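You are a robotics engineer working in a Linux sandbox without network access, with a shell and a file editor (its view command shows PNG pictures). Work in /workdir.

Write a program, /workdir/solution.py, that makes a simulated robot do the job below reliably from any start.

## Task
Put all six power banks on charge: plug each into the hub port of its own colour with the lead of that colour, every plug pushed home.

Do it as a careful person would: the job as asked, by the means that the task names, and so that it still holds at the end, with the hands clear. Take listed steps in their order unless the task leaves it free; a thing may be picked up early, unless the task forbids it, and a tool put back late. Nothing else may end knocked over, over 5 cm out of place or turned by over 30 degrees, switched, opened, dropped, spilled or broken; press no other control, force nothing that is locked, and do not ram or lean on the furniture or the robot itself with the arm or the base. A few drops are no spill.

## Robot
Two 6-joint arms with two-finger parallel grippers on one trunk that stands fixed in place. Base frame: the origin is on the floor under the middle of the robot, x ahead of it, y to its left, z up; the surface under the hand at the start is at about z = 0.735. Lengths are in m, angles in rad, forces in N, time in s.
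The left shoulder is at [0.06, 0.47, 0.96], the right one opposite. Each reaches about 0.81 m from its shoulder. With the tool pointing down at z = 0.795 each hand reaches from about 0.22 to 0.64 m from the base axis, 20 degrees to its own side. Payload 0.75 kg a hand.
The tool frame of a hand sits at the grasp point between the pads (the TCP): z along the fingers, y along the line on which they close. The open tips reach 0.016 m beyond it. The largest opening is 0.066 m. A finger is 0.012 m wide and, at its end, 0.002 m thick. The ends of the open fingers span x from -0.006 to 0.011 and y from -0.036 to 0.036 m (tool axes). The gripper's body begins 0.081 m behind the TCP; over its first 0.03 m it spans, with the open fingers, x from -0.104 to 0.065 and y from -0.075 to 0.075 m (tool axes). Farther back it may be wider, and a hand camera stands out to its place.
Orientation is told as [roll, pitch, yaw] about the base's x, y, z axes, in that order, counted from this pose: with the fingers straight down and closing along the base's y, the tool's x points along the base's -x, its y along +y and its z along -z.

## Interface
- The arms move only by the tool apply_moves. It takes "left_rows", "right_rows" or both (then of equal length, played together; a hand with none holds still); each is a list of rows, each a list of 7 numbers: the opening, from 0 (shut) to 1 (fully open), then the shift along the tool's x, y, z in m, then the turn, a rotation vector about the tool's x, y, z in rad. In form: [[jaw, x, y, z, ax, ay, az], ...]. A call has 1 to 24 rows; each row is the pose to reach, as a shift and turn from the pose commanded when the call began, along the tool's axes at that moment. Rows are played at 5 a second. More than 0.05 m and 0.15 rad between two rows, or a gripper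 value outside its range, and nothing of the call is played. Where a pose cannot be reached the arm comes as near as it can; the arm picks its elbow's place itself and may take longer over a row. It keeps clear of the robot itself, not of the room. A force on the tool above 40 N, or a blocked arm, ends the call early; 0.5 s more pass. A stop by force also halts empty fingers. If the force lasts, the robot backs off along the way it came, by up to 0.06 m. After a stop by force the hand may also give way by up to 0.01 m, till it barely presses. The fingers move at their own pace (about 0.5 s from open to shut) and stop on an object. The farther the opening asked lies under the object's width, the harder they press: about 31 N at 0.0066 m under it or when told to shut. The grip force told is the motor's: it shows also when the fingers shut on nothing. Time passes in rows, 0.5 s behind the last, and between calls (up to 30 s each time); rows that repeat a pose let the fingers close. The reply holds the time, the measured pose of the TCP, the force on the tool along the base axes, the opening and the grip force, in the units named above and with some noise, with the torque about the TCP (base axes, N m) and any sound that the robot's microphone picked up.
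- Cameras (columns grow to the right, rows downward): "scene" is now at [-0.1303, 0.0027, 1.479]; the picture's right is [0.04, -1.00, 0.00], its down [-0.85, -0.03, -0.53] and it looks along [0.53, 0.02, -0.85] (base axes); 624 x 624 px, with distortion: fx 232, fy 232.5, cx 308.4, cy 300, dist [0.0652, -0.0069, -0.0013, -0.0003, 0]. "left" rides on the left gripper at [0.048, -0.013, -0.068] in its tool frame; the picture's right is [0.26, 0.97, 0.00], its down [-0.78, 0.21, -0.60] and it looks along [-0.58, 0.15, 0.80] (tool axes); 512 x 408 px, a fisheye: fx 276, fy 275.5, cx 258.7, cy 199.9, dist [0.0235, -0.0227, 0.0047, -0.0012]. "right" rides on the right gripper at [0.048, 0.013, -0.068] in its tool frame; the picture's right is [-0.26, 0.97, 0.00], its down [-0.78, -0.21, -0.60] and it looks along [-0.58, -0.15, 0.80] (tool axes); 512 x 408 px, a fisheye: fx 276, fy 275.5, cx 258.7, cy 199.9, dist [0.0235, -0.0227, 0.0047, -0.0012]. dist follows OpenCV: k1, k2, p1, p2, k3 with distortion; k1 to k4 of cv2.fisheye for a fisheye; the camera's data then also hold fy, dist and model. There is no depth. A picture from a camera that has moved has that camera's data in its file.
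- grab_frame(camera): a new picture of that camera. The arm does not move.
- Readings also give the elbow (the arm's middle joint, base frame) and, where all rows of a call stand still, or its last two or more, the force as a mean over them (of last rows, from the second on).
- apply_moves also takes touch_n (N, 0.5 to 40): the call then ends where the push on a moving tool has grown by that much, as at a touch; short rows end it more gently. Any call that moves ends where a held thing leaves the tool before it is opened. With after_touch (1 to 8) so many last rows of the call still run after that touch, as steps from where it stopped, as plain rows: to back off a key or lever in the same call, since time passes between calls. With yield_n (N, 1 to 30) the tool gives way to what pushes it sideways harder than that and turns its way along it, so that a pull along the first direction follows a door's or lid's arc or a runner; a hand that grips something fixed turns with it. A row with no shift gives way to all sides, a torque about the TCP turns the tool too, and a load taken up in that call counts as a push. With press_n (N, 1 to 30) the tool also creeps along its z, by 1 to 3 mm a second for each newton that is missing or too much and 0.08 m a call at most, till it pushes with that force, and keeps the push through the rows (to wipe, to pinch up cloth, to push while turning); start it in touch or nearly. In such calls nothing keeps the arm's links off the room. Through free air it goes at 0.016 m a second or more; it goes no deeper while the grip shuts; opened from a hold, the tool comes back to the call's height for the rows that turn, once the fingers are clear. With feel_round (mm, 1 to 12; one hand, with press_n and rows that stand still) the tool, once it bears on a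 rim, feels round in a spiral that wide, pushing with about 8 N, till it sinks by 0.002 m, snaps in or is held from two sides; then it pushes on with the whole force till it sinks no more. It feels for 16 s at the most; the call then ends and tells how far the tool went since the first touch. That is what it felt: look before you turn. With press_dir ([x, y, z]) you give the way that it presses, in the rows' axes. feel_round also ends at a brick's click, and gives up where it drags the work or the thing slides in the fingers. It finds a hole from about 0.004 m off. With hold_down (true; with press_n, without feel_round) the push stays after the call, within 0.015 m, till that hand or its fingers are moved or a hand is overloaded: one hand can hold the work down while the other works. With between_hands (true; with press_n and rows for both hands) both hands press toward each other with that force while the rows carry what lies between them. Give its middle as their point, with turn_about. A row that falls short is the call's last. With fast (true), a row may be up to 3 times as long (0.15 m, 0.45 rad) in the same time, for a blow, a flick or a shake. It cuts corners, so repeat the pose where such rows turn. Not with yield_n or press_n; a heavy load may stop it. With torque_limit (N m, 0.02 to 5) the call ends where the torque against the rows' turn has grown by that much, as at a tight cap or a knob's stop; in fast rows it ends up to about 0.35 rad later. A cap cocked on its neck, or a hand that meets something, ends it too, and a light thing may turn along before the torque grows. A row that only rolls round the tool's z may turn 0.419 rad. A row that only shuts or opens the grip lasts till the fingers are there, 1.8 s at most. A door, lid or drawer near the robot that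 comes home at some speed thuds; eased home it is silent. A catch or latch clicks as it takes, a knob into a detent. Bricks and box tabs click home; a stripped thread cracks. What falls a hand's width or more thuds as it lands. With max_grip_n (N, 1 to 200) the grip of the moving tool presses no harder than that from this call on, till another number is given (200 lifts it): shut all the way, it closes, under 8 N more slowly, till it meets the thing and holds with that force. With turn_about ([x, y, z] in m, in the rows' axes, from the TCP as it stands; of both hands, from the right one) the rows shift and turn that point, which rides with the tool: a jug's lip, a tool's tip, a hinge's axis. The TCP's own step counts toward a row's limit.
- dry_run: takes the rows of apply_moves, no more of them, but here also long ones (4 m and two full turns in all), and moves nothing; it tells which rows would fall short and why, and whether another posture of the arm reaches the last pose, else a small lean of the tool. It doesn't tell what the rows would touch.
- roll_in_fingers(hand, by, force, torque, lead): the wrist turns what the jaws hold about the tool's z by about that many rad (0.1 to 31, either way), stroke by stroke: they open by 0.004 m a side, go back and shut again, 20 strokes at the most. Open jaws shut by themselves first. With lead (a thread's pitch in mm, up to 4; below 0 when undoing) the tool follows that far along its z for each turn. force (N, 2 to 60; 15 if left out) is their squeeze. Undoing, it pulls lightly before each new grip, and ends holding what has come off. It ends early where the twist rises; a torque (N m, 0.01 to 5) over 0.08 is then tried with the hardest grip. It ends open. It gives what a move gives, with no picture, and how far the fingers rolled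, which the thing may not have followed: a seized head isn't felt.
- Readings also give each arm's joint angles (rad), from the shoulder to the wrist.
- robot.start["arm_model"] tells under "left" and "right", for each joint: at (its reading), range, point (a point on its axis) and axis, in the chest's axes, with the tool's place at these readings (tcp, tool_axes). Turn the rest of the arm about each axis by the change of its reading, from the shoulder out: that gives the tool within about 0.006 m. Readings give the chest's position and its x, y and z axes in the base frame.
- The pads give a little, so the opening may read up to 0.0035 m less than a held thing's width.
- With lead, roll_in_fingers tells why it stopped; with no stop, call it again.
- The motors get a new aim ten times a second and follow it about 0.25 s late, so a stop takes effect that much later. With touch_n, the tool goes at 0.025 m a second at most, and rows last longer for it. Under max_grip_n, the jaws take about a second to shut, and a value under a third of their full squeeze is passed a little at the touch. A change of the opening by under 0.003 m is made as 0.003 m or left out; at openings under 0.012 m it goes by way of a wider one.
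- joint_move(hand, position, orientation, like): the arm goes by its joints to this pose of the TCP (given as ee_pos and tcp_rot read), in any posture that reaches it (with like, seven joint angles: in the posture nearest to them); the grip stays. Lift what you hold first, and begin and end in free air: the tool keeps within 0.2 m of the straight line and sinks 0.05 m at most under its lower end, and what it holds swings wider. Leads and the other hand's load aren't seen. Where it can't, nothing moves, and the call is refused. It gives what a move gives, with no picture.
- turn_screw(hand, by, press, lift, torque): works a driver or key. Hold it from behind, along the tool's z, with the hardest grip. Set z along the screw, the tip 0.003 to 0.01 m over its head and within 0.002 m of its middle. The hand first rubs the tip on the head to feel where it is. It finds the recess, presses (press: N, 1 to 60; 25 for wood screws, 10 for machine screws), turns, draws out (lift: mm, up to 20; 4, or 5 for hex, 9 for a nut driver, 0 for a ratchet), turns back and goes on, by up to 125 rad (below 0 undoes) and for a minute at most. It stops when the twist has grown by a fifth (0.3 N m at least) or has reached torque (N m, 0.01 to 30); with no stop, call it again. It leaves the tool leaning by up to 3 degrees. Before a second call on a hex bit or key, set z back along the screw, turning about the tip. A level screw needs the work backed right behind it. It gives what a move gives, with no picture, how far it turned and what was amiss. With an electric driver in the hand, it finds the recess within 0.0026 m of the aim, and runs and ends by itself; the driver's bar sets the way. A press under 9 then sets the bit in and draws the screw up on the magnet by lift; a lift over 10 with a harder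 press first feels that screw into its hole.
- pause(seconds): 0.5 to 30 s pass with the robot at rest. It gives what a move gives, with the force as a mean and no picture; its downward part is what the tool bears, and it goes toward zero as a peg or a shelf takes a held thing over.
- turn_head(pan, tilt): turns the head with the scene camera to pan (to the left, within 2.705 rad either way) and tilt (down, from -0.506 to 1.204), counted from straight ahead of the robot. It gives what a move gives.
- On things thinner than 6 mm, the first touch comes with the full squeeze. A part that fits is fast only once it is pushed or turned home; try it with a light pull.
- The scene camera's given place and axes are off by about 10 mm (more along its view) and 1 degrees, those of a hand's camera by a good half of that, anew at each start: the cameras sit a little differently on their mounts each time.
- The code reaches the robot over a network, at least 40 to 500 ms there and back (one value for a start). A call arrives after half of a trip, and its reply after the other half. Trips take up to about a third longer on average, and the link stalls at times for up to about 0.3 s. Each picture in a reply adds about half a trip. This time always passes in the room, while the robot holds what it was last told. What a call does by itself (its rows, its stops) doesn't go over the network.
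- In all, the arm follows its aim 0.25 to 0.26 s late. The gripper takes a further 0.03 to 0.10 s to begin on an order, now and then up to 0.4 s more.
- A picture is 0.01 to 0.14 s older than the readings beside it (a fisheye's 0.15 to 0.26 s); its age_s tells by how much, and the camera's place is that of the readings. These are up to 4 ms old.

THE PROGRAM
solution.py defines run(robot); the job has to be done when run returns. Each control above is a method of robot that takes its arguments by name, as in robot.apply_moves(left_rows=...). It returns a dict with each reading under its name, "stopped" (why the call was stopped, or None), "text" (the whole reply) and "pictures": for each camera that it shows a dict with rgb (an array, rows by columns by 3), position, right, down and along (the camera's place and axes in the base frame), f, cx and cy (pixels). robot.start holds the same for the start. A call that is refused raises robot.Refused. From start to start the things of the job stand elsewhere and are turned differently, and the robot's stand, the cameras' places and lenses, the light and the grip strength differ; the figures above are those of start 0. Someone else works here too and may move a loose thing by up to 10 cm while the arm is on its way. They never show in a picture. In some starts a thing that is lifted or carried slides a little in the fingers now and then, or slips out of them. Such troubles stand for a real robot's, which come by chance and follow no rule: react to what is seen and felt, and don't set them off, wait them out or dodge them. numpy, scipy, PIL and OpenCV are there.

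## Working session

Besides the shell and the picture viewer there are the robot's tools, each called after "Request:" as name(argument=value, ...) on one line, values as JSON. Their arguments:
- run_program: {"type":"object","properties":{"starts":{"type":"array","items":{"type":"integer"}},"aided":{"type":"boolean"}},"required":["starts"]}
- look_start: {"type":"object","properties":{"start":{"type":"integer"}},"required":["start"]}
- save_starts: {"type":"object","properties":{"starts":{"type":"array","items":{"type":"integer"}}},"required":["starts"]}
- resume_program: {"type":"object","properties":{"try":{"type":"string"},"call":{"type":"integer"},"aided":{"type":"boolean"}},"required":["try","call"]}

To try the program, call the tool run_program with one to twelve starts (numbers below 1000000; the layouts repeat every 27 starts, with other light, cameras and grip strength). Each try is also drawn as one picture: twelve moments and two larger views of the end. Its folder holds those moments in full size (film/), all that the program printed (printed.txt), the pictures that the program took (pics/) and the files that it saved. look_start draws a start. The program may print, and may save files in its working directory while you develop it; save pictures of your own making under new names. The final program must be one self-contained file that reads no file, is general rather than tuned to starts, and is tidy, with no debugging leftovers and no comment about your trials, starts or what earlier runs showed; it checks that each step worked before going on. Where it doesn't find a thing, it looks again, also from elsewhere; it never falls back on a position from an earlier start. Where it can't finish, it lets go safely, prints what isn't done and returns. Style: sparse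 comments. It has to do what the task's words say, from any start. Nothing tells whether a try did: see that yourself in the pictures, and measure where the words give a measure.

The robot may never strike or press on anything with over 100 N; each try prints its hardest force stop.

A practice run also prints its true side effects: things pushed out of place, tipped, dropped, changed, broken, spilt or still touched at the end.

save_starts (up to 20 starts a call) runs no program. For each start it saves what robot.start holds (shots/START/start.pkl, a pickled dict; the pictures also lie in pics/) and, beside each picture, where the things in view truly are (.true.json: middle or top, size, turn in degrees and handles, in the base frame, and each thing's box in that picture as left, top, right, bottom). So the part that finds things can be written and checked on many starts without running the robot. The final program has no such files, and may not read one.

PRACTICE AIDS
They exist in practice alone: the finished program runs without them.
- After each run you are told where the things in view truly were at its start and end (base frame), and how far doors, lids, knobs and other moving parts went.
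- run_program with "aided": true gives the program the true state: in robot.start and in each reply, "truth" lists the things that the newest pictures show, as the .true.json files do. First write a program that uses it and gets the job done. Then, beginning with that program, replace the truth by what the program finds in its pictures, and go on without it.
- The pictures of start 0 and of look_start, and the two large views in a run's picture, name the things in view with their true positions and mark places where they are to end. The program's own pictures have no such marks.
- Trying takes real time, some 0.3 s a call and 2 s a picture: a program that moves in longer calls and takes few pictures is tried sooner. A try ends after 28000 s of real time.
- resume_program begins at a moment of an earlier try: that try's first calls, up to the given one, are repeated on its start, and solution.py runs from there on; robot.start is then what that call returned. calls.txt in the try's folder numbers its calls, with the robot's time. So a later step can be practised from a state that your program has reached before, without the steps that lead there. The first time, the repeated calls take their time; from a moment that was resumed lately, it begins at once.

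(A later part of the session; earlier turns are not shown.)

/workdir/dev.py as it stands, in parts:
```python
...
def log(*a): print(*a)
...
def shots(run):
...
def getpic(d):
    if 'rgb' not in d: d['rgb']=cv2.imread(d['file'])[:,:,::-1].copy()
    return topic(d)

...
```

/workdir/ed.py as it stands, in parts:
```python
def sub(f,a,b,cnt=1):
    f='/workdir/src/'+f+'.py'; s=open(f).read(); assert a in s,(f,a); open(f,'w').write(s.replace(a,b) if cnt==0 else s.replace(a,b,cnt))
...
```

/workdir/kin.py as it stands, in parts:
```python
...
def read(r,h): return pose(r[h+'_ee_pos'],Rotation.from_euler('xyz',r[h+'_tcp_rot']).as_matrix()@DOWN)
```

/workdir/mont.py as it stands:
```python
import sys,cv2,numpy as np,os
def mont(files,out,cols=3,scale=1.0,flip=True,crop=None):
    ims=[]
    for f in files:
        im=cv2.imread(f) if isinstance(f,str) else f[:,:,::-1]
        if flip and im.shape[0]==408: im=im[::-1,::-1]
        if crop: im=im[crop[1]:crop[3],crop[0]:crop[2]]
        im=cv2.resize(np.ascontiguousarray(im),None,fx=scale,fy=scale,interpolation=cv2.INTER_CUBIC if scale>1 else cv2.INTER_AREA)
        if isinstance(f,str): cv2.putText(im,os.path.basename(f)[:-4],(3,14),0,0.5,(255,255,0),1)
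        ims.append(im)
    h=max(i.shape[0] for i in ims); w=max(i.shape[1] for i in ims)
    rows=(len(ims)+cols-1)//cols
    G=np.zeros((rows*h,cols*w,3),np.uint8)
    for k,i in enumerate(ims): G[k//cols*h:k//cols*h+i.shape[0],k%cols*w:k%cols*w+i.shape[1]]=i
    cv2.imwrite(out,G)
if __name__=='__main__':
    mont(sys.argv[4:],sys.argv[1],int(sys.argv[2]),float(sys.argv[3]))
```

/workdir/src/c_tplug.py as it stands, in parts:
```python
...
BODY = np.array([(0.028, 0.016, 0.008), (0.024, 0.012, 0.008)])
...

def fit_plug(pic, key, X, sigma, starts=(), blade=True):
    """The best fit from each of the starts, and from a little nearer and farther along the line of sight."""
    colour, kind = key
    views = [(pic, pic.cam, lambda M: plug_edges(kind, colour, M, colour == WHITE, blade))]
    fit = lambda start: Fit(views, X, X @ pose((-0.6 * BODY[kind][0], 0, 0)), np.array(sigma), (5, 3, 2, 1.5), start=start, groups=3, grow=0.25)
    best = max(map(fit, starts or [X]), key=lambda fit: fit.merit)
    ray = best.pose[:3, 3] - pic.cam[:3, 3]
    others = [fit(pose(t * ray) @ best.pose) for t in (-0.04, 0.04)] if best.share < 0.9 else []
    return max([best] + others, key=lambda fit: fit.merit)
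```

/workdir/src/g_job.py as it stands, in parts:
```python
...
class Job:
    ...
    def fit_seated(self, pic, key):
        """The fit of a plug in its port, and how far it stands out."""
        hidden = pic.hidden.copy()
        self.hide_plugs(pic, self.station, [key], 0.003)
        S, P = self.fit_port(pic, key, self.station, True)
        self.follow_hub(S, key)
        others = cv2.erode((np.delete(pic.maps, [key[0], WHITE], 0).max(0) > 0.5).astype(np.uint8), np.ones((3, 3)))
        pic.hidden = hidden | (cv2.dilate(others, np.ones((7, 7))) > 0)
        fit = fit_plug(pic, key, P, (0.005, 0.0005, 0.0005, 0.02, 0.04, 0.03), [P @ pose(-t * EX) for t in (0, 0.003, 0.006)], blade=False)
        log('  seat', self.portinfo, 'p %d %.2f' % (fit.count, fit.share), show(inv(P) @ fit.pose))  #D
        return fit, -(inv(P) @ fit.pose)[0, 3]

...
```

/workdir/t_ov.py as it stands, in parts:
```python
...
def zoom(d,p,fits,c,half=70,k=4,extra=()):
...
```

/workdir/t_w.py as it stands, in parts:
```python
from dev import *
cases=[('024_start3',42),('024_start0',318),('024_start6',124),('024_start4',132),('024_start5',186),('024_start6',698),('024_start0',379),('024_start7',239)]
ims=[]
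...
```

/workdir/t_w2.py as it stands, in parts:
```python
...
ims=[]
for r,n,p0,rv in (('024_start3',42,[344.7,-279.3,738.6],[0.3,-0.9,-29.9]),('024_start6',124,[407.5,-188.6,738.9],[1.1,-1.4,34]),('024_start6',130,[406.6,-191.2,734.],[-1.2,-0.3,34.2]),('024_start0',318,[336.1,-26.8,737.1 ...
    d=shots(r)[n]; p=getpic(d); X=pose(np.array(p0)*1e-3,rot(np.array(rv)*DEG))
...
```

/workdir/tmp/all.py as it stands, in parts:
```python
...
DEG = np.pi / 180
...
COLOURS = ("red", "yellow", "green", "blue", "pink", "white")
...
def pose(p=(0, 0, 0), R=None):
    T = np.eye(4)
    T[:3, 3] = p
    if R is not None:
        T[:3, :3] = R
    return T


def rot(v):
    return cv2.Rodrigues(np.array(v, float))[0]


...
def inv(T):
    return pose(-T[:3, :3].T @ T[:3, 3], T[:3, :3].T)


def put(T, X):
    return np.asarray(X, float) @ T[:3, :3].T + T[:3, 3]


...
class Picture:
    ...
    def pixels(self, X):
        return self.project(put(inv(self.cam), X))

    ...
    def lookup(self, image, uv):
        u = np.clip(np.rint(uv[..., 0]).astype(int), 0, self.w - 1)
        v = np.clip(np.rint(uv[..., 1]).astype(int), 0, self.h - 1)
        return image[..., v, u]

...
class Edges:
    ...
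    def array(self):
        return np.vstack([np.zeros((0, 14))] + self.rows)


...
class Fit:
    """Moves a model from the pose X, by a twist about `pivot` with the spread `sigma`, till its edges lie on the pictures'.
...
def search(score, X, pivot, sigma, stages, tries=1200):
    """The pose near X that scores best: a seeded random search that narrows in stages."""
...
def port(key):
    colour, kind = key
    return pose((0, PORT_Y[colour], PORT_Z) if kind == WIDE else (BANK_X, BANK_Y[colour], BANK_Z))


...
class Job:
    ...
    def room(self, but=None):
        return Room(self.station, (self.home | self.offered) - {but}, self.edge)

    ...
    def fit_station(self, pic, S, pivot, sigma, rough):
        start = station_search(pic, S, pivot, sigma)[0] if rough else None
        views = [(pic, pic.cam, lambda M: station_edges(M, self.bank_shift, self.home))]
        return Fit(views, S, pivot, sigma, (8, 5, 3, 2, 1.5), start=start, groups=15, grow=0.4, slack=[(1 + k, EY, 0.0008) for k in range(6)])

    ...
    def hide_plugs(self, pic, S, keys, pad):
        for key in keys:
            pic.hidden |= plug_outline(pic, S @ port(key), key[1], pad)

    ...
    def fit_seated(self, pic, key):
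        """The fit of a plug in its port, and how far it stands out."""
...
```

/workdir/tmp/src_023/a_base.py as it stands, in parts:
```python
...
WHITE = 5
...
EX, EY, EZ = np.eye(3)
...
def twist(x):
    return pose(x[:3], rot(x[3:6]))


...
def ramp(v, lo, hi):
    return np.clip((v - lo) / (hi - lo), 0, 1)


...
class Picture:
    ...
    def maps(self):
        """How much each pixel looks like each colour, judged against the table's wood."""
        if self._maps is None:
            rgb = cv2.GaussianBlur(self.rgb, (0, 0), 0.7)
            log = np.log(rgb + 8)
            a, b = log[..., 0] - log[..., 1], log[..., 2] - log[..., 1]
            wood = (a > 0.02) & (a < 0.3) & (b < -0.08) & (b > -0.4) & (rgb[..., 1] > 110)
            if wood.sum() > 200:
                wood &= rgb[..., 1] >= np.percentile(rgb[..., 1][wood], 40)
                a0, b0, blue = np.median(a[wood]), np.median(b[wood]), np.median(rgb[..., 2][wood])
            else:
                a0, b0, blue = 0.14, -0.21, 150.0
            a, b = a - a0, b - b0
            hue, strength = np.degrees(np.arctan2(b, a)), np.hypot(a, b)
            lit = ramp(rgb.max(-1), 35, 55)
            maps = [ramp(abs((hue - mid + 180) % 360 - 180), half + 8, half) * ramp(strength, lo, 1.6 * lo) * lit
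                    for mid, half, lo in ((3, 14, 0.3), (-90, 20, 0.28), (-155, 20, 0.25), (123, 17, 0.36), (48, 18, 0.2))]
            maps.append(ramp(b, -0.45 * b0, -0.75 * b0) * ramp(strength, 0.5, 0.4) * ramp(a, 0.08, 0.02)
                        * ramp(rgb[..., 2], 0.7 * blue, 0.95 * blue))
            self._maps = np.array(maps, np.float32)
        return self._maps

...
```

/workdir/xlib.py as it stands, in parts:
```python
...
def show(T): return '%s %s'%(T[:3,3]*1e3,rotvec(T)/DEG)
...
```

View /workdir/tmp/a.png

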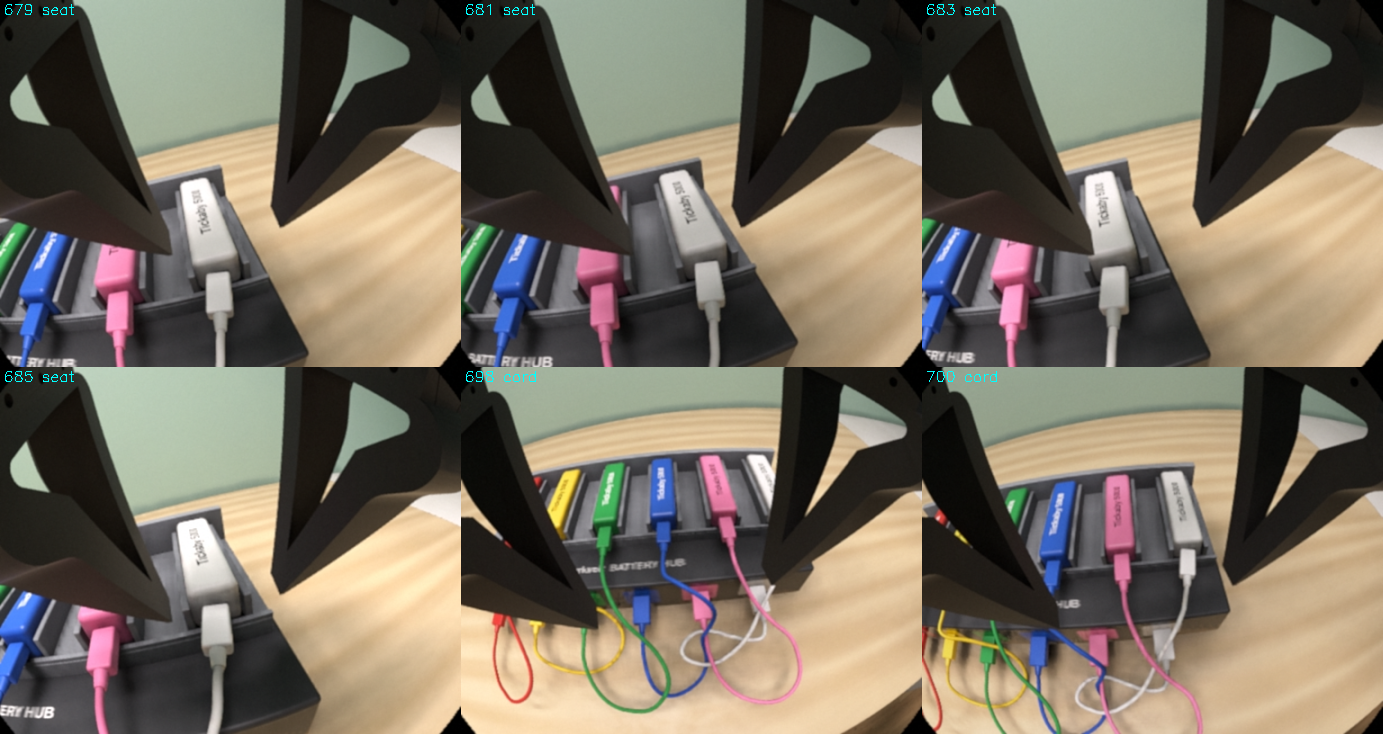

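```bash
cd /workdir; cat t_port.py | head -40; cat > t_w3.py <<'E'
from t_ov import *
ims=[]
for r,n in (('024_start6',679),('024_start6',685),('024_start6',292),('024_start5',169),('024_start5',173),('024_start0',913)):
    S=shots(r); n=min((k for k in S if S[k]['tag']=='seat'),key=lambda k:abs(k-n)); d=S[n]; p=getpic(d); key=(5,1)
    j=Job.__new__(Job); j.station=d['S']; j.home=d['home']; j.offered=d['offered']; j.bank_shift=np.zeros(6); j.edge=0.25
    h=p.hidden.copy(); j.hide_plugs(p,j.station,[key],0.003); j.hide_plugs(p,j.station,j.room(key).plugs,0.002)
    fs=max([j.fit_station(p,j.station,j.station@port(key),np.repeat((0.008,0.015),3),s) for s in (False,True)],key=lambda f:f.merit); print(fs.slack*1e3,fs.share,fs.count,show(inv(j.station)@fs.pose))
    p.hidden=h
    f,out=j.fit_seated(p,key)
    ims.append(zoom(d,p,[f,fs],p.pixels(put(f.pose,(-0.0,0,0))),74,3))
mont(ims,'tmp/a.png',3,1,flip=False)
E
python3 t_w3.py
```

```text
from dev import *
import re
# replays the station fit on docking pictures, following the program's own chain of priors
def cases(runs,tags=('al','down','entry','end','again')):
    for run in runs:
        S=shots(run); txt=open(glob.glob('runs/'+run+'*')[0]+'/printed.txt').read()
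        key=None; keys={}; holds={}
        for l in txt.split('\n'):
            m=re.search(r'PLAN (\w+) (\w+)',l)
            if m: key=(COLOURS.index(m[2]),int(m[1]=='narrow'))
            c=re.findall(r'\[(\d+)\]',l)
            for n in c: keys[int(n)]=key
            m=re.search(r'hold \[([^\]]*)\] (\S+)',l)
            if m and c: holds[int(c[-1])]=pose(np.array(m[1].split(),float)*1e-3,rot((0,np.pi+float(m[2])*DEG,0)))
        last=None
        for n,d in S.items():
            if d['tag'].startswith(tags) and d['tag']!='again':
                last=holds.get(n,last)
                if last is not None: yield run,n,d,keys[n],last
class Fake(Job):
    def __init__(s): s.bank_shift=np.zeros(6); s.home=set(); s.offered=set()
if __name__=='__main__':
    job=Fake(); ims=[]
    from t_ov import zoom
    for run,n,d,key,hold in cases(['023_start3','023_start0','023_start2','023_start1']):
        if key[0]!=5: continue
        p=getpic(d); p.hidden=finger_shadow(p,d['mount'],d['width'],1); p.hidden|=plug_outline(p,d['tool']@hold,key[1],grow=1); job.home=d['home']
        if d['tag']=='entry': S=d['S']
        try: S,P=job.fit_port(p,key,S,d['tag'] in('entry','down'))
        except Snag: print(run,n,d['tag'],'FAIL',job.portinfo); continue
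        print(run,n,d['tag'],key,job.portinfo,show(inv(d['S']@port(key))@P))
[0.    0.    0.    0.024 0.047 0.397] 0.9019607843137255 46 [ 3.791  0.17  -0.458] [-0.409  0.062 -0.425]
  seat s 46 0.90 p 8 0.14 [-3.286 -0.009  0.229] [ 0.043 -0.888 -0.616]
[0.    0.    0.    0.    0.178 0.451] 0.9130434782608695 42 [0.414 1.23  1.116] [-0.267  0.071 -0.303]
  seat s 42 0.91 p 6 0.12 [-3.919  0.001  0.067] [ 0.073 -0.397 -0.304]
[ 0.     0.     0.    -0.207  0.012 -0.243] 0.9473684210526315 72 [ 1.715 -0.744 -1.934] [-0.779 -0.175 -0.098]
  seat s 72 0.95 p 45 0.87 [-1.264 -0.046  0.552] [-0.07  -1.66  -0.799]
[ 0.     0.     0.    -0.092 -0.006 -0.217] 0.9230769230769231 60 [ 1.159 -0.185  2.422] [ 0.334 -0.264  0.388]
  seat s 60 0.92 p 17 0.32 [-1.183  1.015  0.183] [-0.164 -0.796  1.236]
[ 0.     0.     0.     0.471  0.237 -0.775] 0.835820895522388 56 [ 2.518 -0.875  0.429] [-0.056 -0.804  0.745]
  seat s 56 0.84 p 11 0.20 [-3.28   0.519 -0.355] [0.144 0.789 0.529]
[ 0.     0.     0.     0.005  0.31  -0.033] 0.9791666666666666 47 [3.746 1.423 3.081] [-0.19   0.038 -0.555]
  seat s 47 0.98 p 54 0.96 [-1.737  0.175  0.303] [-0.079 -1.259 -2.36 ]
```

View /workdir/tmp/a.png

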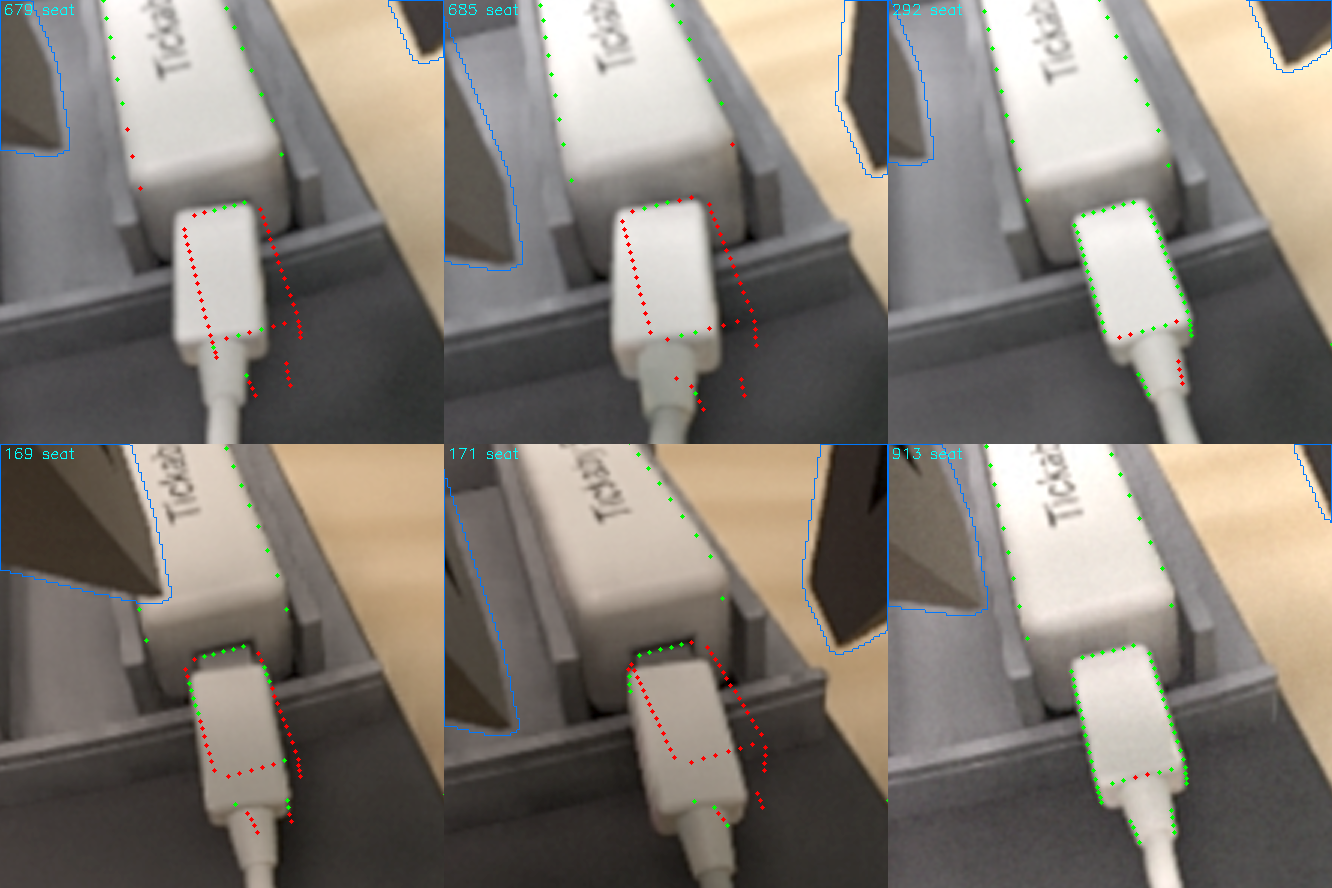

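```bash
cd /workdir; python3 - <<'E'
import glob,re
for f in sorted(glob.glob('runs/024_*/printed.txt')):
    L=open(f).read().split('\n'); key=''
    for i,l in enumerate(L):
        m=re.search(r'PLAN (\w+) (\w+)',l)
        if m: key=m[2][0]+m[1][0].upper()
        if re.search(r'\] +end ',l):
            j=i-1
            while 'push' in L[j]: j-=1
            print(f[9:15],key,'before',L[j].split('tip')[-1][:18],'last',L[i-1].strip()[:28],'after',l.split('tip')[-1])
E
awk '/PLAN wide blue/{c++} c>=1' runs/024_start3/printed.txt | sed -n '6,32p' | cut -c1-130
```

```text
start0 wW before  [-1.5  0.6  0.2]  last push 9.5 [ 3.4 -0.3 -0.1] F  after  [2.  0.6 0.2] [-0.1 -1.6 -0.3]
start0 wW before  [ 0.3 -0.4 -0.5]  last push 18.0 [22.8 -5.8 -4.8] F after  [ 6.9 -2.1 -2.3] [ 0.3 -6.5 -2.2]
start0 wW before  [ 6.9 -2.1 -2.3]  last push 20.0 [23.5 -7.6 -1.5] F after  [ 4.9 -1.6 -0.7] [-0.5 -9.1 -8.1]
start0 wW before  [ 4.9 -1.6 -0.7]  last push 16.0 [15.3 -1.5 -4.9] F after  [ 0.2 -5.1  1.2] [ -1.7 -20.   -9.2]
start1 wN before  [-0.6 -0.5 -0. ]  last push 9.5 [ 2.5 -0.1  0. ] F  after  [ 2.2 -0.1  0.2] [ 0.2 -0.6 -0.1]
start1 wN before  [ 2.2 -0.1  0.2]  last push 22.0 [ 6.5 -0.5 -4.1] F after  [2.6 0.4 0.7] [ 0.2 -8.6 -0.6]
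start1 wN before  [2.6 0.4 0.7] [ 0 last push 22.0 [ 3.6 -1.1 -0.4] F after  [1.7 0.5 1. ] [ 0.5 -8.9 -1.4]
start1 wN before  [-0.2 -0.9 -0. ]  last push 9.5 [ 1.7  0.9 -0.3] F  after  [1.7 0.2 0.2] [ 0.1 -0.3  0.2]
start2 wN before  [-0.2 -0.6  0.3]  last push 9.5 [2.1 0.1 0.2] F [-1 after  [ 1.2 -0.3  0.5] [ 0.3 -0.5  0. ]
start3 bW before  [-0.  -0.6 -0.1]  last push 9.5 [ 1.3 -0.1  0.7] F  after  [0.8 1.2 0.8] [ 0.1  0.1 -0.3]
start3 gW before  [ 0.4  0.7 -0.7]  last push 9.5 [ 0.5  0.1 -0.5] F  after  [ 0.4  3.3 -1. ] [ 0.7 -0.4 -0.1]
start3 gW before  [ 0.3  0.5 -0.5]  last push 9.5 [ 1.2  0.7 -0.4] F  after  [ 0.2  3.  -1.2] [ 0.3  1.5 -0.1]
start3 gW before  [-0.   0.5  1.3]  last push 9.5 [ 1.7  0.4 -0.6] F  after  [ 0.3  1.4 -0.6] [ 0.1  2.4 -0.1]
start4 wW before  [-1.1 -0.2 -0. ]  last push 9.5 [ 2.8  0.5 -0. ] F  after  [1.4 0.5 0.2] [ 0.3 -0.7 -0.4]
start4 wW before  [-1.2  0.3 -0. ]  last push 9.5 [3.  0.5 0.1] F [-1 after  [1.4 0.7 0.3] [ 0.1 -1.5  0.1]
start5 wN before  [-0.1  0.9  0.3]  last push 22.0 [15.1 -3.  -5.6] F after  [3.  0.4 1.5] [ -0.  -13.3  -1.7]
start5 wN before  [3.  0.4 1.5] [ - last push 20.0 [11.5 -2.7 -0.9] F after  [2.8 0.5 1.9] [ -0.4 -13.4  -3.6]
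start5 wN before  [2.8 0.5 1.9] [ - last push 18.0 [12.6 -2.6 -2.6] F after  [2.4 0.4 2.1] [  0.6 -14.7  -5.6]
start6 wW before  [-1.2  0.2 -1.3]  last push 9.5 [ 0.2  0.3 -0.1] F  after  [-1.3  1.7 -1.7] [-0.4  0.3  0.1]
start6 wW before  [-1.4 -0.2 -0.5]  last push 9.5 [ 0.   0.6 -0.2] F  after  [-1.8  1.6 -1. ] [-0.   0.3 -0.4]
start6 wN before  [-1.   0.1  0.8]  last push 9.5 [ 2.7  0.4 -0. ] F  after  [1.5 1.1 1.1] [ 0.1 -1.4 -0.3]
start6 wN before  [-1.2  0.3  0.5]  last push 9.5 [2.5 0.2 0. ] F [-1 after  [1.5 0.5 0.8] [-0.1 -2.5 -0. ]
start6 wN before  [-1.4  0.2  0.4]  last push 22.0 [ 6.9 -0.9 -3.7] F after  [3.2 0.5 0.8] [-0.  -6.4 -0.4]
start6 wN before  [3.2 0.5 0.8] [-0 last push 22.0 [ 1.3 -0.4  0.2] F after  [3.9 0.3 0.9] [ 0.  -6.8 -0.9]
start6 pN before  [-0.8 -0.2  0.1]  last push 9.5 [ 2.3 -0.2  0.1] F  after  [ 2.5 -0.1 -0. ] [-0.2 -1.5 -0.1]
 carried [-4.4 -8.8  1.7] 0.0149
[426]  entry p 53 0.93 s 41 1.00 hold [-20.4  -0.3  18.6] 13.6 tip [-37.5  -2.6  54.9] [-0.1 -3.4 -0.2]
[428]  down  p 47 0.82 s 53 1.00 hold [-20.4  -0.3  18.7] 13.4 tip [-18.1  -1.9   1.2] [-0.7 -0.7 -0.5]
[430]  al0   p 55 0.96 s 48 1.00 hold [-20.6  -0.3  18.5] 12.8 tip [-5.8 -1.7 -0.6] [-0.5 -0.5 -0.1]
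[432]  al1   p 51 0.89 s 38 1.00 hold [-20.5  -0.2  18.2] 11.9 tip [-0.5  1.3  1.5] [ 0.5 -1.2  0.1]
[434]  al2   p 52 0.91 s 40 1.00 hold [-20.2  -0.2  19. ] 14.8 tip [ 0.2  0.7 -1.4] [ 0.2  2.7 -0.1]
[436]  al3   p 48 0.84 s 50 0.98 hold [-20.3  -0.4  19.1] 14.6 tip [-0.1 -1.5 -3.5] [-0.2  0.8 -0.5]
[438]  al4   p 47 0.82 s 49 1.00 hold [-20.3  -0.3  19.1] 14.7 tip [ 0.1 -2.2 -3.6] [-0.4  0.2 -0.1]
[440]  al5   p 50 0.88 s 47 1.00 hold [-20.5  -0.4  18.7] 13.3 tip [ 0.3 -0.4 -1.5] [-0.1 -1.2  0.1]
[442]  al6   p 46 0.81 s 43 1.00 hold [-20.4  -0.4  18.8] 13.3 tip [-0.  -0.6 -0.1] [ 0.1 -0.4 -0.1]
   push 1.5 [ 1.  -0.2  0.6] F [-3.6 -3.7 -1.7]
   push 4.0 [ 1.1 -0.1  0.6] F [-8.5 -8.8 -2.1]
   push 7.0 [ 1.2 -0.1  0.8] F [-12.3 -10.6  -2.9]
   push 9.5 [ 1.3 -0.1  0.7] F [-12.7  -6.5  -2.1]
[448]  end   p 52 0.91 s 36 1.00 hold [-20.3  -0.2  18.6] 13.8 tip [0.8 1.2 0.8] [ 0.1  0.1 -0.3]
[451]  al0   p 54 0.95 s 50 1.00 hold [-20.5  -0.3  18.3] 11.9 tip [-6.  -0.4 -0.5] [-0.  -1.5  0.5]
[453]  al1   p 53 0.93 s 43 1.00 hold [-20.3  -0.2  18.6] 13.8 tip [-1.9  0.9  0.9] [ 0.1  1.9 -0.2]
[455]  al2   p 50 0.88 s 43 1.00 hold [-20.4  -0.4  18.9] 13.6 tip [ 0.4 -0.4 -1.3] [-0.2  0.5 -0.7]
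[457]  al3   p 45 0.79 s 45 1.00 hold [-20.5  -0.3  18. ] 11.9 tip [ 0.7 -1.  -1.3] [-0.2 -1.4 -0.1]
[459]  al4   p 53 0.93 s 49 1.00 hold [-20.6  -0.3  17.9] 11.8 tip [-0.6 -1.6 -1.9] [-0.2 -0.6 -0. ]
[461]  al5   p 44 0.77 s 36 1.00 hold [-20.5  -0.3  18.1] 11.6 tip [0.5 1.7 1.6] [ 0.  -0.4  0.2]
[463]  al6   p 52 0.91 s 43 1.00 hold [-20.4  -0.3  18.4] 13.1 tip [ 0.2 -0.5 -0.9] [-0.1  1.3  0.2]
   push 1.5 [ 0.7 -0.4 -0.2] F [-4.5 -5.8  0.7]
   push 4.0 [ 1.2 -0.4 -0. ] F [ -8.6 -10.8  -0.7]
   push 7.0 [ 2.1 -0.3 -0. ] F [-9.2 -4.9 -0.9]
   push 9.5 [ 2.5 -0.3 -0.1] F [-14.4 -10.3  -1.5]
   push 12.0 [ 3.5 -0.1  0.1] F [-13.7  -5.2  -1.6]
```

```bash
cd /workdir; cat > t_w4.py <<'E'
from dev import *
import re
for f in sorted(glob.glob('runs/024_*')):
    S=shots(f[5:]); key=None; out=[]
    for l in open(f+'/printed.txt'):
        m=re.search(r'PLAN (\w+) (\w+)',l)
        if m: key=(COLOURS.index(m[2]),int(m[1]=='narrow'))
        m=re.search(r'\[(\d+)\] (mid|near) (\S+) \d+ \[([^\]]*)\] \[([^\]]*)\]',l)
        if m and key[0]==5 and float(m[3])>0.75 and len(out)<3:
            d=S[int(m[1])]; p=getpic(d); X=pose(np.array(m[4].split(),float)*1e-3,rot(np.array(m[5].split(),float)*DEG))
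            rgb=cv2.GaussianBlur(p.rgb,(0,0),0.7); lg=np.log(rgb+8); a,b=lg[...,0]-lg[...,1],lg[...,2]-lg[...,1]
            wood=(a>0.02)&(a<0.3)&(b<-0.08)&(b>-0.4)&(rgb[...,1]>110); wood&=rgb[...,1]>=np.percentile(rgb[...,1][wood],40)
            a0,b0,bl=np.median(a[wood]),np.median(b[wood]),np.median(rgb[...,2][wood])
            uv=p.pixels(put(X,[(-0.012,0,0.004),(-0.04,0,0.0),(0.005,0,0.002)]))
            tab=wood|((a-a0>-0.1)&(a-a0<0.15)&(b-b0<0.1)&(b-b0>-0.2)&(rgb[...,1]>70))
            out.append('a0 %.2f b0 %.2f bl %d'%(a0,b0,bl)+' | '+' '.join('(%.2f %.2f %.2f)'%(p.lookup(a,u)-a0,p.lookup(b,u)-b0,p.lookup(rgb[...,2],u)/bl) for u in uv)+' wood b99 %.2f'%np.percentile(b[wood]-b0,99))
    print(f[5:]); print('\n'.join(out))
E
python3 t_w4.py
```

```text
024_start0
a0 0.15 b0 -0.23 bl 149 | (-0.11 0.19 1.27) (-0.09 0.17 1.00) (-0.23 0.10 0.78) wood b99 0.09
a0 0.15 b0 -0.23 bl 141 | (-0.12 0.19 1.25) (-0.12 0.11 0.55) (-0.23 0.10 0.79) wood b99 0.08
a0 0.15 b0 -0.23 bl 165 | (-0.10 0.20 1.24) (-0.09 0.18 1.02) (-0.06 0.10 0.64) wood b99 0.09
024_start1
a0 0.13 b0 -0.20 bl 149 | (-0.12 0.19 1.22) (-0.11 0.16 0.90) (-0.22 0.13 0.61) wood b99 0.07
a0 0.14 b0 -0.20 bl 151 | (-0.13 0.19 1.19) (-0.12 0.17 0.76) (-0.19 0.14 0.60) wood b99 0.11
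a0 0.13 b0 -0.19 bl 153 | (-0.10 0.19 1.34) (-0.10 0.17 1.04) (-0.09 0.06 0.62) wood b99 0.05
024_start2
a0 0.14 b0 -0.23 bl 141 | (-0.11 0.19 1.35) (-0.09 0.18 1.41) (-0.25 0.10 0.72) wood b99 0.11
a0 0.14 b0 -0.23 bl 149 | (-0.12 0.18 1.17) (-0.09 0.19 1.37) (-0.25 0.09 0.71) wood b99 0.06
a0 0.15 b0 -0.23 bl 142 | (-0.12 0.19 1.23) (-0.10 0.18 1.30) (-0.19 0.08 0.65) wood b99 0.04
024_start3
a0 0.15 b0 -0.22 bl 141 | (-0.13 0.18 0.97) (-0.10 0.17 0.91) (-0.18 0.08 0.65) wood b99 0.11
024_start4
a0 0.09 b0 -0.20 bl 173 | (-0.10 0.20 1.47) (-0.10 0.18 1.09) (-0.23 0.17 0.68) wood b99 0.09
a0 0.09 b0 -0.20 bl 150 | (-0.12 0.20 1.27) (-0.10 0.18 0.96) (-0.25 0.16 0.70) wood b99 0.07
a0 0.09 b0 -0.19 bl 166 | (-0.11 0.18 1.41) (-0.12 0.16 0.95) (-0.06 0.10 0.52) wood b99 0.03
024_start5
a0 0.20 b0 -0.29 bl 113 | (-0.11 0.19 1.20) (-0.11 0.17 0.85) (-0.22 0.12 0.65) wood b99 0.19
a0 0.20 b0 -0.29 bl 115 | (-0.12 0.19 1.07) (-0.10 0.16 0.66) (-0.23 0.11 0.65) wood b99 0.20
a0 0.20 b0 -0.29 bl 124 | (-0.12 0.19 1.16) (-0.12 0.17 0.99) (-0.11 0.04 0.71) wood b99 0.20
024_start6
a0 0.13 b0 -0.20 bl 168 | (-0.11 0.18 1.03) (-0.10 0.17 0.89) (-0.17 0.12 0.68) wood b99 0.09
a0 0.13 b0 -0.21 bl 155 | (-0.12 0.19 1.07) (-0.11 0.15 0.68) (-0.11 0.13 0.65) wood b99 0.10
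a0 0.14 b0 -0.22 bl 150 | (-0.12 0.19 1.13) (-0.12 0.17 0.91) (-0.10 0.04 0.70) wood b99 0.10
024_start7
a0 0.08 b0 -0.16 bl 165 | (-0.10 0.18 1.12) (-0.08 0.17 1.13) (-0.22 0.12 0.73) wood b99 0.06
a0 0.09 b0 -0.16 bl 162 | (-0.12 0.17 1.00) (-0.08 0.17 1.11) (-0.24 0.11 0.70) wood b99 0.04
a0 0.08 b0 -0.16 bl 166 | (-0.08 0.18 1.29) (-0.08 0.15 0.93) (-0.17 0.14 0.60) wood b99 0.04
```

```bash
cd /workdir; cp -r src tmp/src_024; cat ed.py; python3 - <<'E'
from ed import *
A='src/a_base.py'
sub(A,'''            maps.append(ramp(b, -0.45 * b0, -0.75 * b0) * ramp(strength, 0.5, 0.4) * ramp(a, 0.08, 0.02)
                        * ramp(rgb[..., 2], 0.7 * blue, 0.95 * blue))
''','''            fringe = cv2.dilate(maps[COLOURS.index("blue")], np.ones((5, 5)))
            maps.append(ramp(b, 0.09, 0.15) * ramp(strength, 0.5, 0.4) * ramp(a, 0.08, 0.02)
                        * ramp(rgb[..., 2], 0.62 * blue, 0.87 * blue) * (1 - fringe))
''')
T='src/c_tplug.py'
sub(T,'def fit_plug(pic, key, X, sigma, starts=(), blade=True):','def fit_plug(pic, key, X, sigma, starts=(), seated=False):')
sub(T,'colour == WHITE, blade))]','colour == WHITE, not seated))]')
sub(T,'''    fit = lambda start: Fit(views, X, X @ pose((-0.6 * BODY[kind][0], 0, 0)), np.array(sigma)''','''    pivot = X if seated else X @ pose(-0.6 * BODY[kind][0] * EX)
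    fit = lambda start: Fit(views, X, pivot, np.array(sigma)''')
G='src/g_job.py'
sub(G,'''        fit = fit_plug(pic, key, P, (0.005, 0.0005, 0.0005, 0.02, 0.04, 0.03), [P @ pose(-t * EX) for t in (0, 0.003, 0.006)], blade=False)
''','''        fit = fit_plug(pic, key, P, (0.005, 0.0005, 0.0005, 0.02, 0.04, 0.03), [P @ pose(-t * EX) for t in (0, 0.003, 0.006)], True)
        if fit.share < 0.75:
            starts = [P @ twist((-0.004, 0, 0, 0, pitch, yaw)) for pitch in (-0.25, -0.1, 0.1) for yaw in (-0.24, -0.12, 0, 0.12, 0.24)]
            askew = fit_plug(pic, key, P, (0.005, 0.001, 0.001, 0.05, 0.12, 0.15), starts, True)
            fit = askew if askew.merit > fit.merit + 8 else fit
''')
E
cat > t_w3.py <<'E'
from t_ov import *
ims=[]
for r,n in (('024_start6',679),('024_start6',685),('024_start6',683),('024_start5',169),('024_start5',171),('024_start5',167)):
    S=shots(r); n=min((k for k in S if S[k]['tag']=='seat'),key=lambda k:abs(k-n)); d=S[n]; p=getpic(d); key=(5,1)
    j=Job.__new__(Job); j.station=d['S']; j.home=d['home']; j.offered=d['offered']; j.bank_shift=np.zeros(6); j.edge=0.25
    f,out=j.fit_seated(p,key)
    ims.append(zoom(d,p,[f],p.pixels(put(f.pose,(-0.0,0,0))),74,3))
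mont(ims,'tmp/a.png',3,1,flip=False)
E
python3 t_w3.py
```

```text
def sub(f,a,b,cnt=1):
    f='/workdir/src/'+f+'.py'; s=open(f).read(); assert a in s,(f,a); open(f,'w').write(s.replace(a,b) if cnt==0 else s.replace(a,b,cnt))
def cut(f,a,b,new):
    f='/workdir/src/'+f+'.py'; s=open(f).read(); i=s.index(a); j=s.index(b,i) if b else len(s); open(f,'w').write(s[:i]+new+s[j:])
  seat s 46 0.90 p 8 0.14 [-3.286 -0.009  0.229] [ 0.043 -0.888 -0.616]
  seat s 42 0.91 p 6 0.12 [-3.919  0.001  0.067] [ 0.073 -0.397 -0.304]
  seat s 38 0.93 p 5 0.09 [-2.157  0.004  0.12 ] [ 0.032 -0.458 -0.235]
  seat s 60 0.92 p 17 0.32 [-1.183  1.015  0.183] [-0.164 -0.796  1.236]
  seat s 56 0.84 p 11 0.20 [-3.28   0.519 -0.355] [0.144 0.789 0.529]
  seat s 67 0.87 p 12 0.21 [-2.576 -0.035 -0.051] [ 0.104  0.065 -0.307]Traceback (most recent call last):
  File "<stdin>", line 3, in <module>
  File "/workdir/ed.py", line 2, in sub
    f='/workdir/src/'+f+'.py'; s=open(f).read(); assert a in s,(f,a); open(f,'w').write(s.replace(a,b) if cnt==0 else s.replace(a,b,cnt))
                                 ~~~~^^^
FileNotFoundError: [Errno 2] No such file or directory: '/workdir/src/src/a_base.py.py'
```

View /workdir/tmp/a.png

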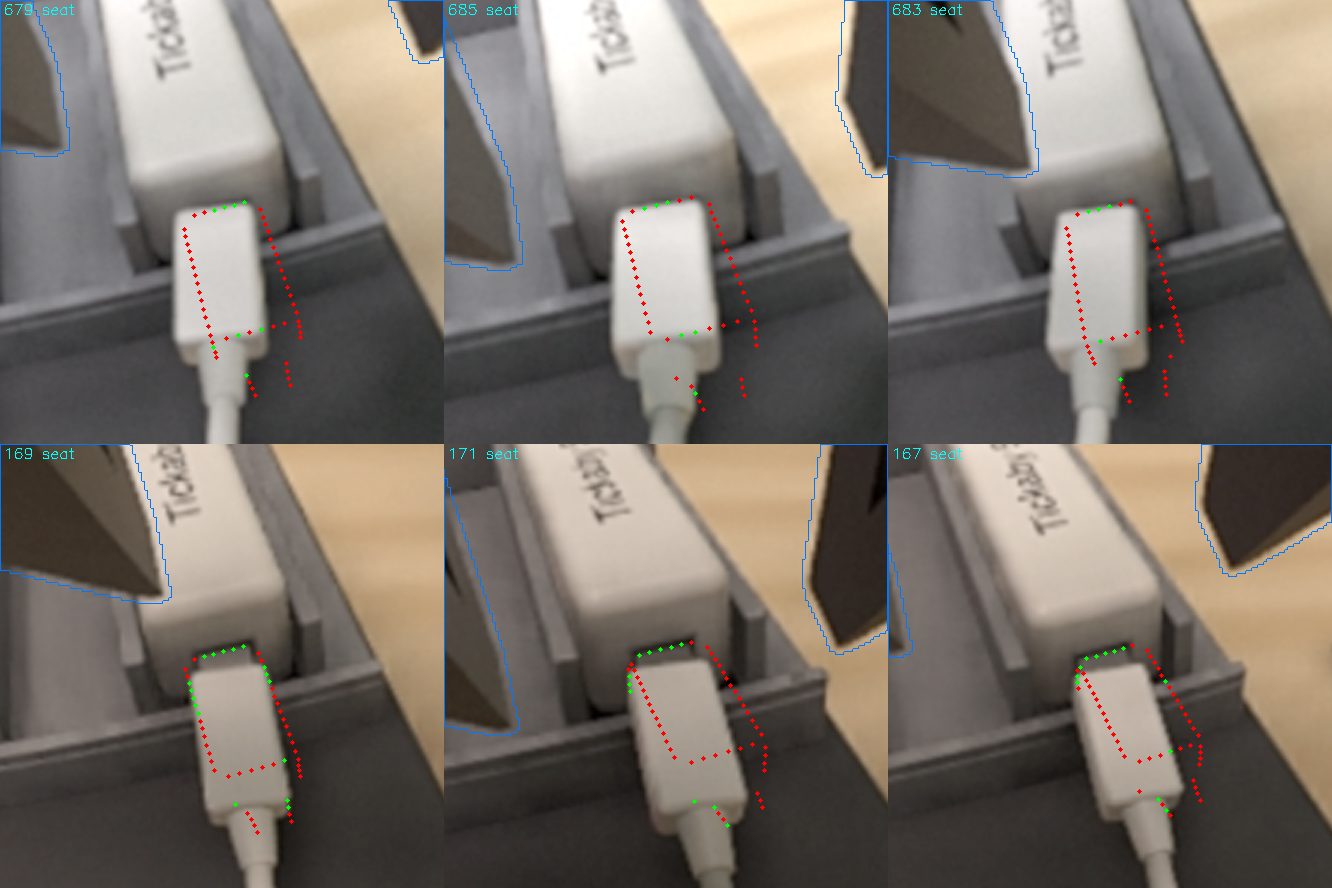

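```bash
cd /workdir; python3 - <<'E'
from ed import *
A='a_base'
sub(A,'''            maps.append(ramp(b, -0.45 * b0, -0.75 * b0) * ramp(strength, 0.5, 0.4) * ramp(a, 0.08, 0.02)
                        * ramp(rgb[..., 2], 0.7 * blue, 0.95 * blue))
''','''            fringe = cv2.dilate(maps[COLOURS.index("blue")], np.ones((5, 5)))
            maps.append(ramp(b, 0.09, 0.15) * ramp(strength, 0.5, 0.4) * ramp(a, 0.08, 0.02)
                        * ramp(rgb[..., 2], 0.62 * blue, 0.87 * blue) * (1 - fringe))
''')
T='c_tplug'
sub(T,'def fit_plug(pic, key, X, sigma, starts=(), blade=True):','def fit_plug(pic, key, X, sigma, starts=(), seated=False):')
sub(T,'colour == WHITE, blade))]','colour == WHITE, not seated))]')
sub(T,'''    fit = lambda start: Fit(views, X, X @ pose((-0.6 * BODY[kind][0], 0, 0)), np.array(sigma)''','''    pivot = X if seated else X @ pose(-0.6 * BODY[kind][0] * EX)
    fit = lambda start: Fit(views, X, pivot, np.array(sigma)''')
G='g_job'
sub(G,'''        fit = fit_plug(pic, key, P, (0.005, 0.0005, 0.0005, 0.02, 0.04, 0.03), [P @ pose(-t * EX) for t in (0, 0.003, 0.006)], blade=False)
''','''        fit = fit_plug(pic, key, P, (0.005, 0.0005, 0.0005, 0.02, 0.04, 0.03), [P @ pose(-t * EX) for t in (0, 0.003, 0.006)], True)
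        if fit.share < 0.75:
            starts = [P @ twist((-0.004, 0, 0, 0, pitch, yaw)) for pitch in (-0.25, -0.1, 0.1) for yaw in (-0.24, -0.12, 0, 0.12, 0.24)]
            askew = fit_plug(pic, key, P, (0.005, 0.001, 0.001, 0.05, 0.12, 0.15), starts, True)
            fit = askew if askew.merit > fit.merit + 8 else fit
''')
E
python3 t_w3.py
```

```text
  seat s 47 0.92 p 44 0.85 [-3.168  0.738  0.447] [  0.674  -0.698 -10.288]
  seat s 42 0.91 p 47 0.90 [-4.293  0.398  0.168] [ 0.614  0.75  -9.746]
  seat s 38 0.93 p 50 0.88 [-2.144  1.125  0.373] [ -0.31   -2.265 -10.359]
  seat s 60 0.92 p 53 0.91 [-3.588  0.379 -0.378] [  0.16  -10.074  -5.82 ]
  seat s 56 0.84 p 43 0.81 [-5.786  1.203 -0.51 ] [  0.427 -10.074  -6.82 ]
  seat s 67 0.87 p 54 0.93 [-4.836  1.147 -0.629] [  0.245 -10.9    -7.221]
```

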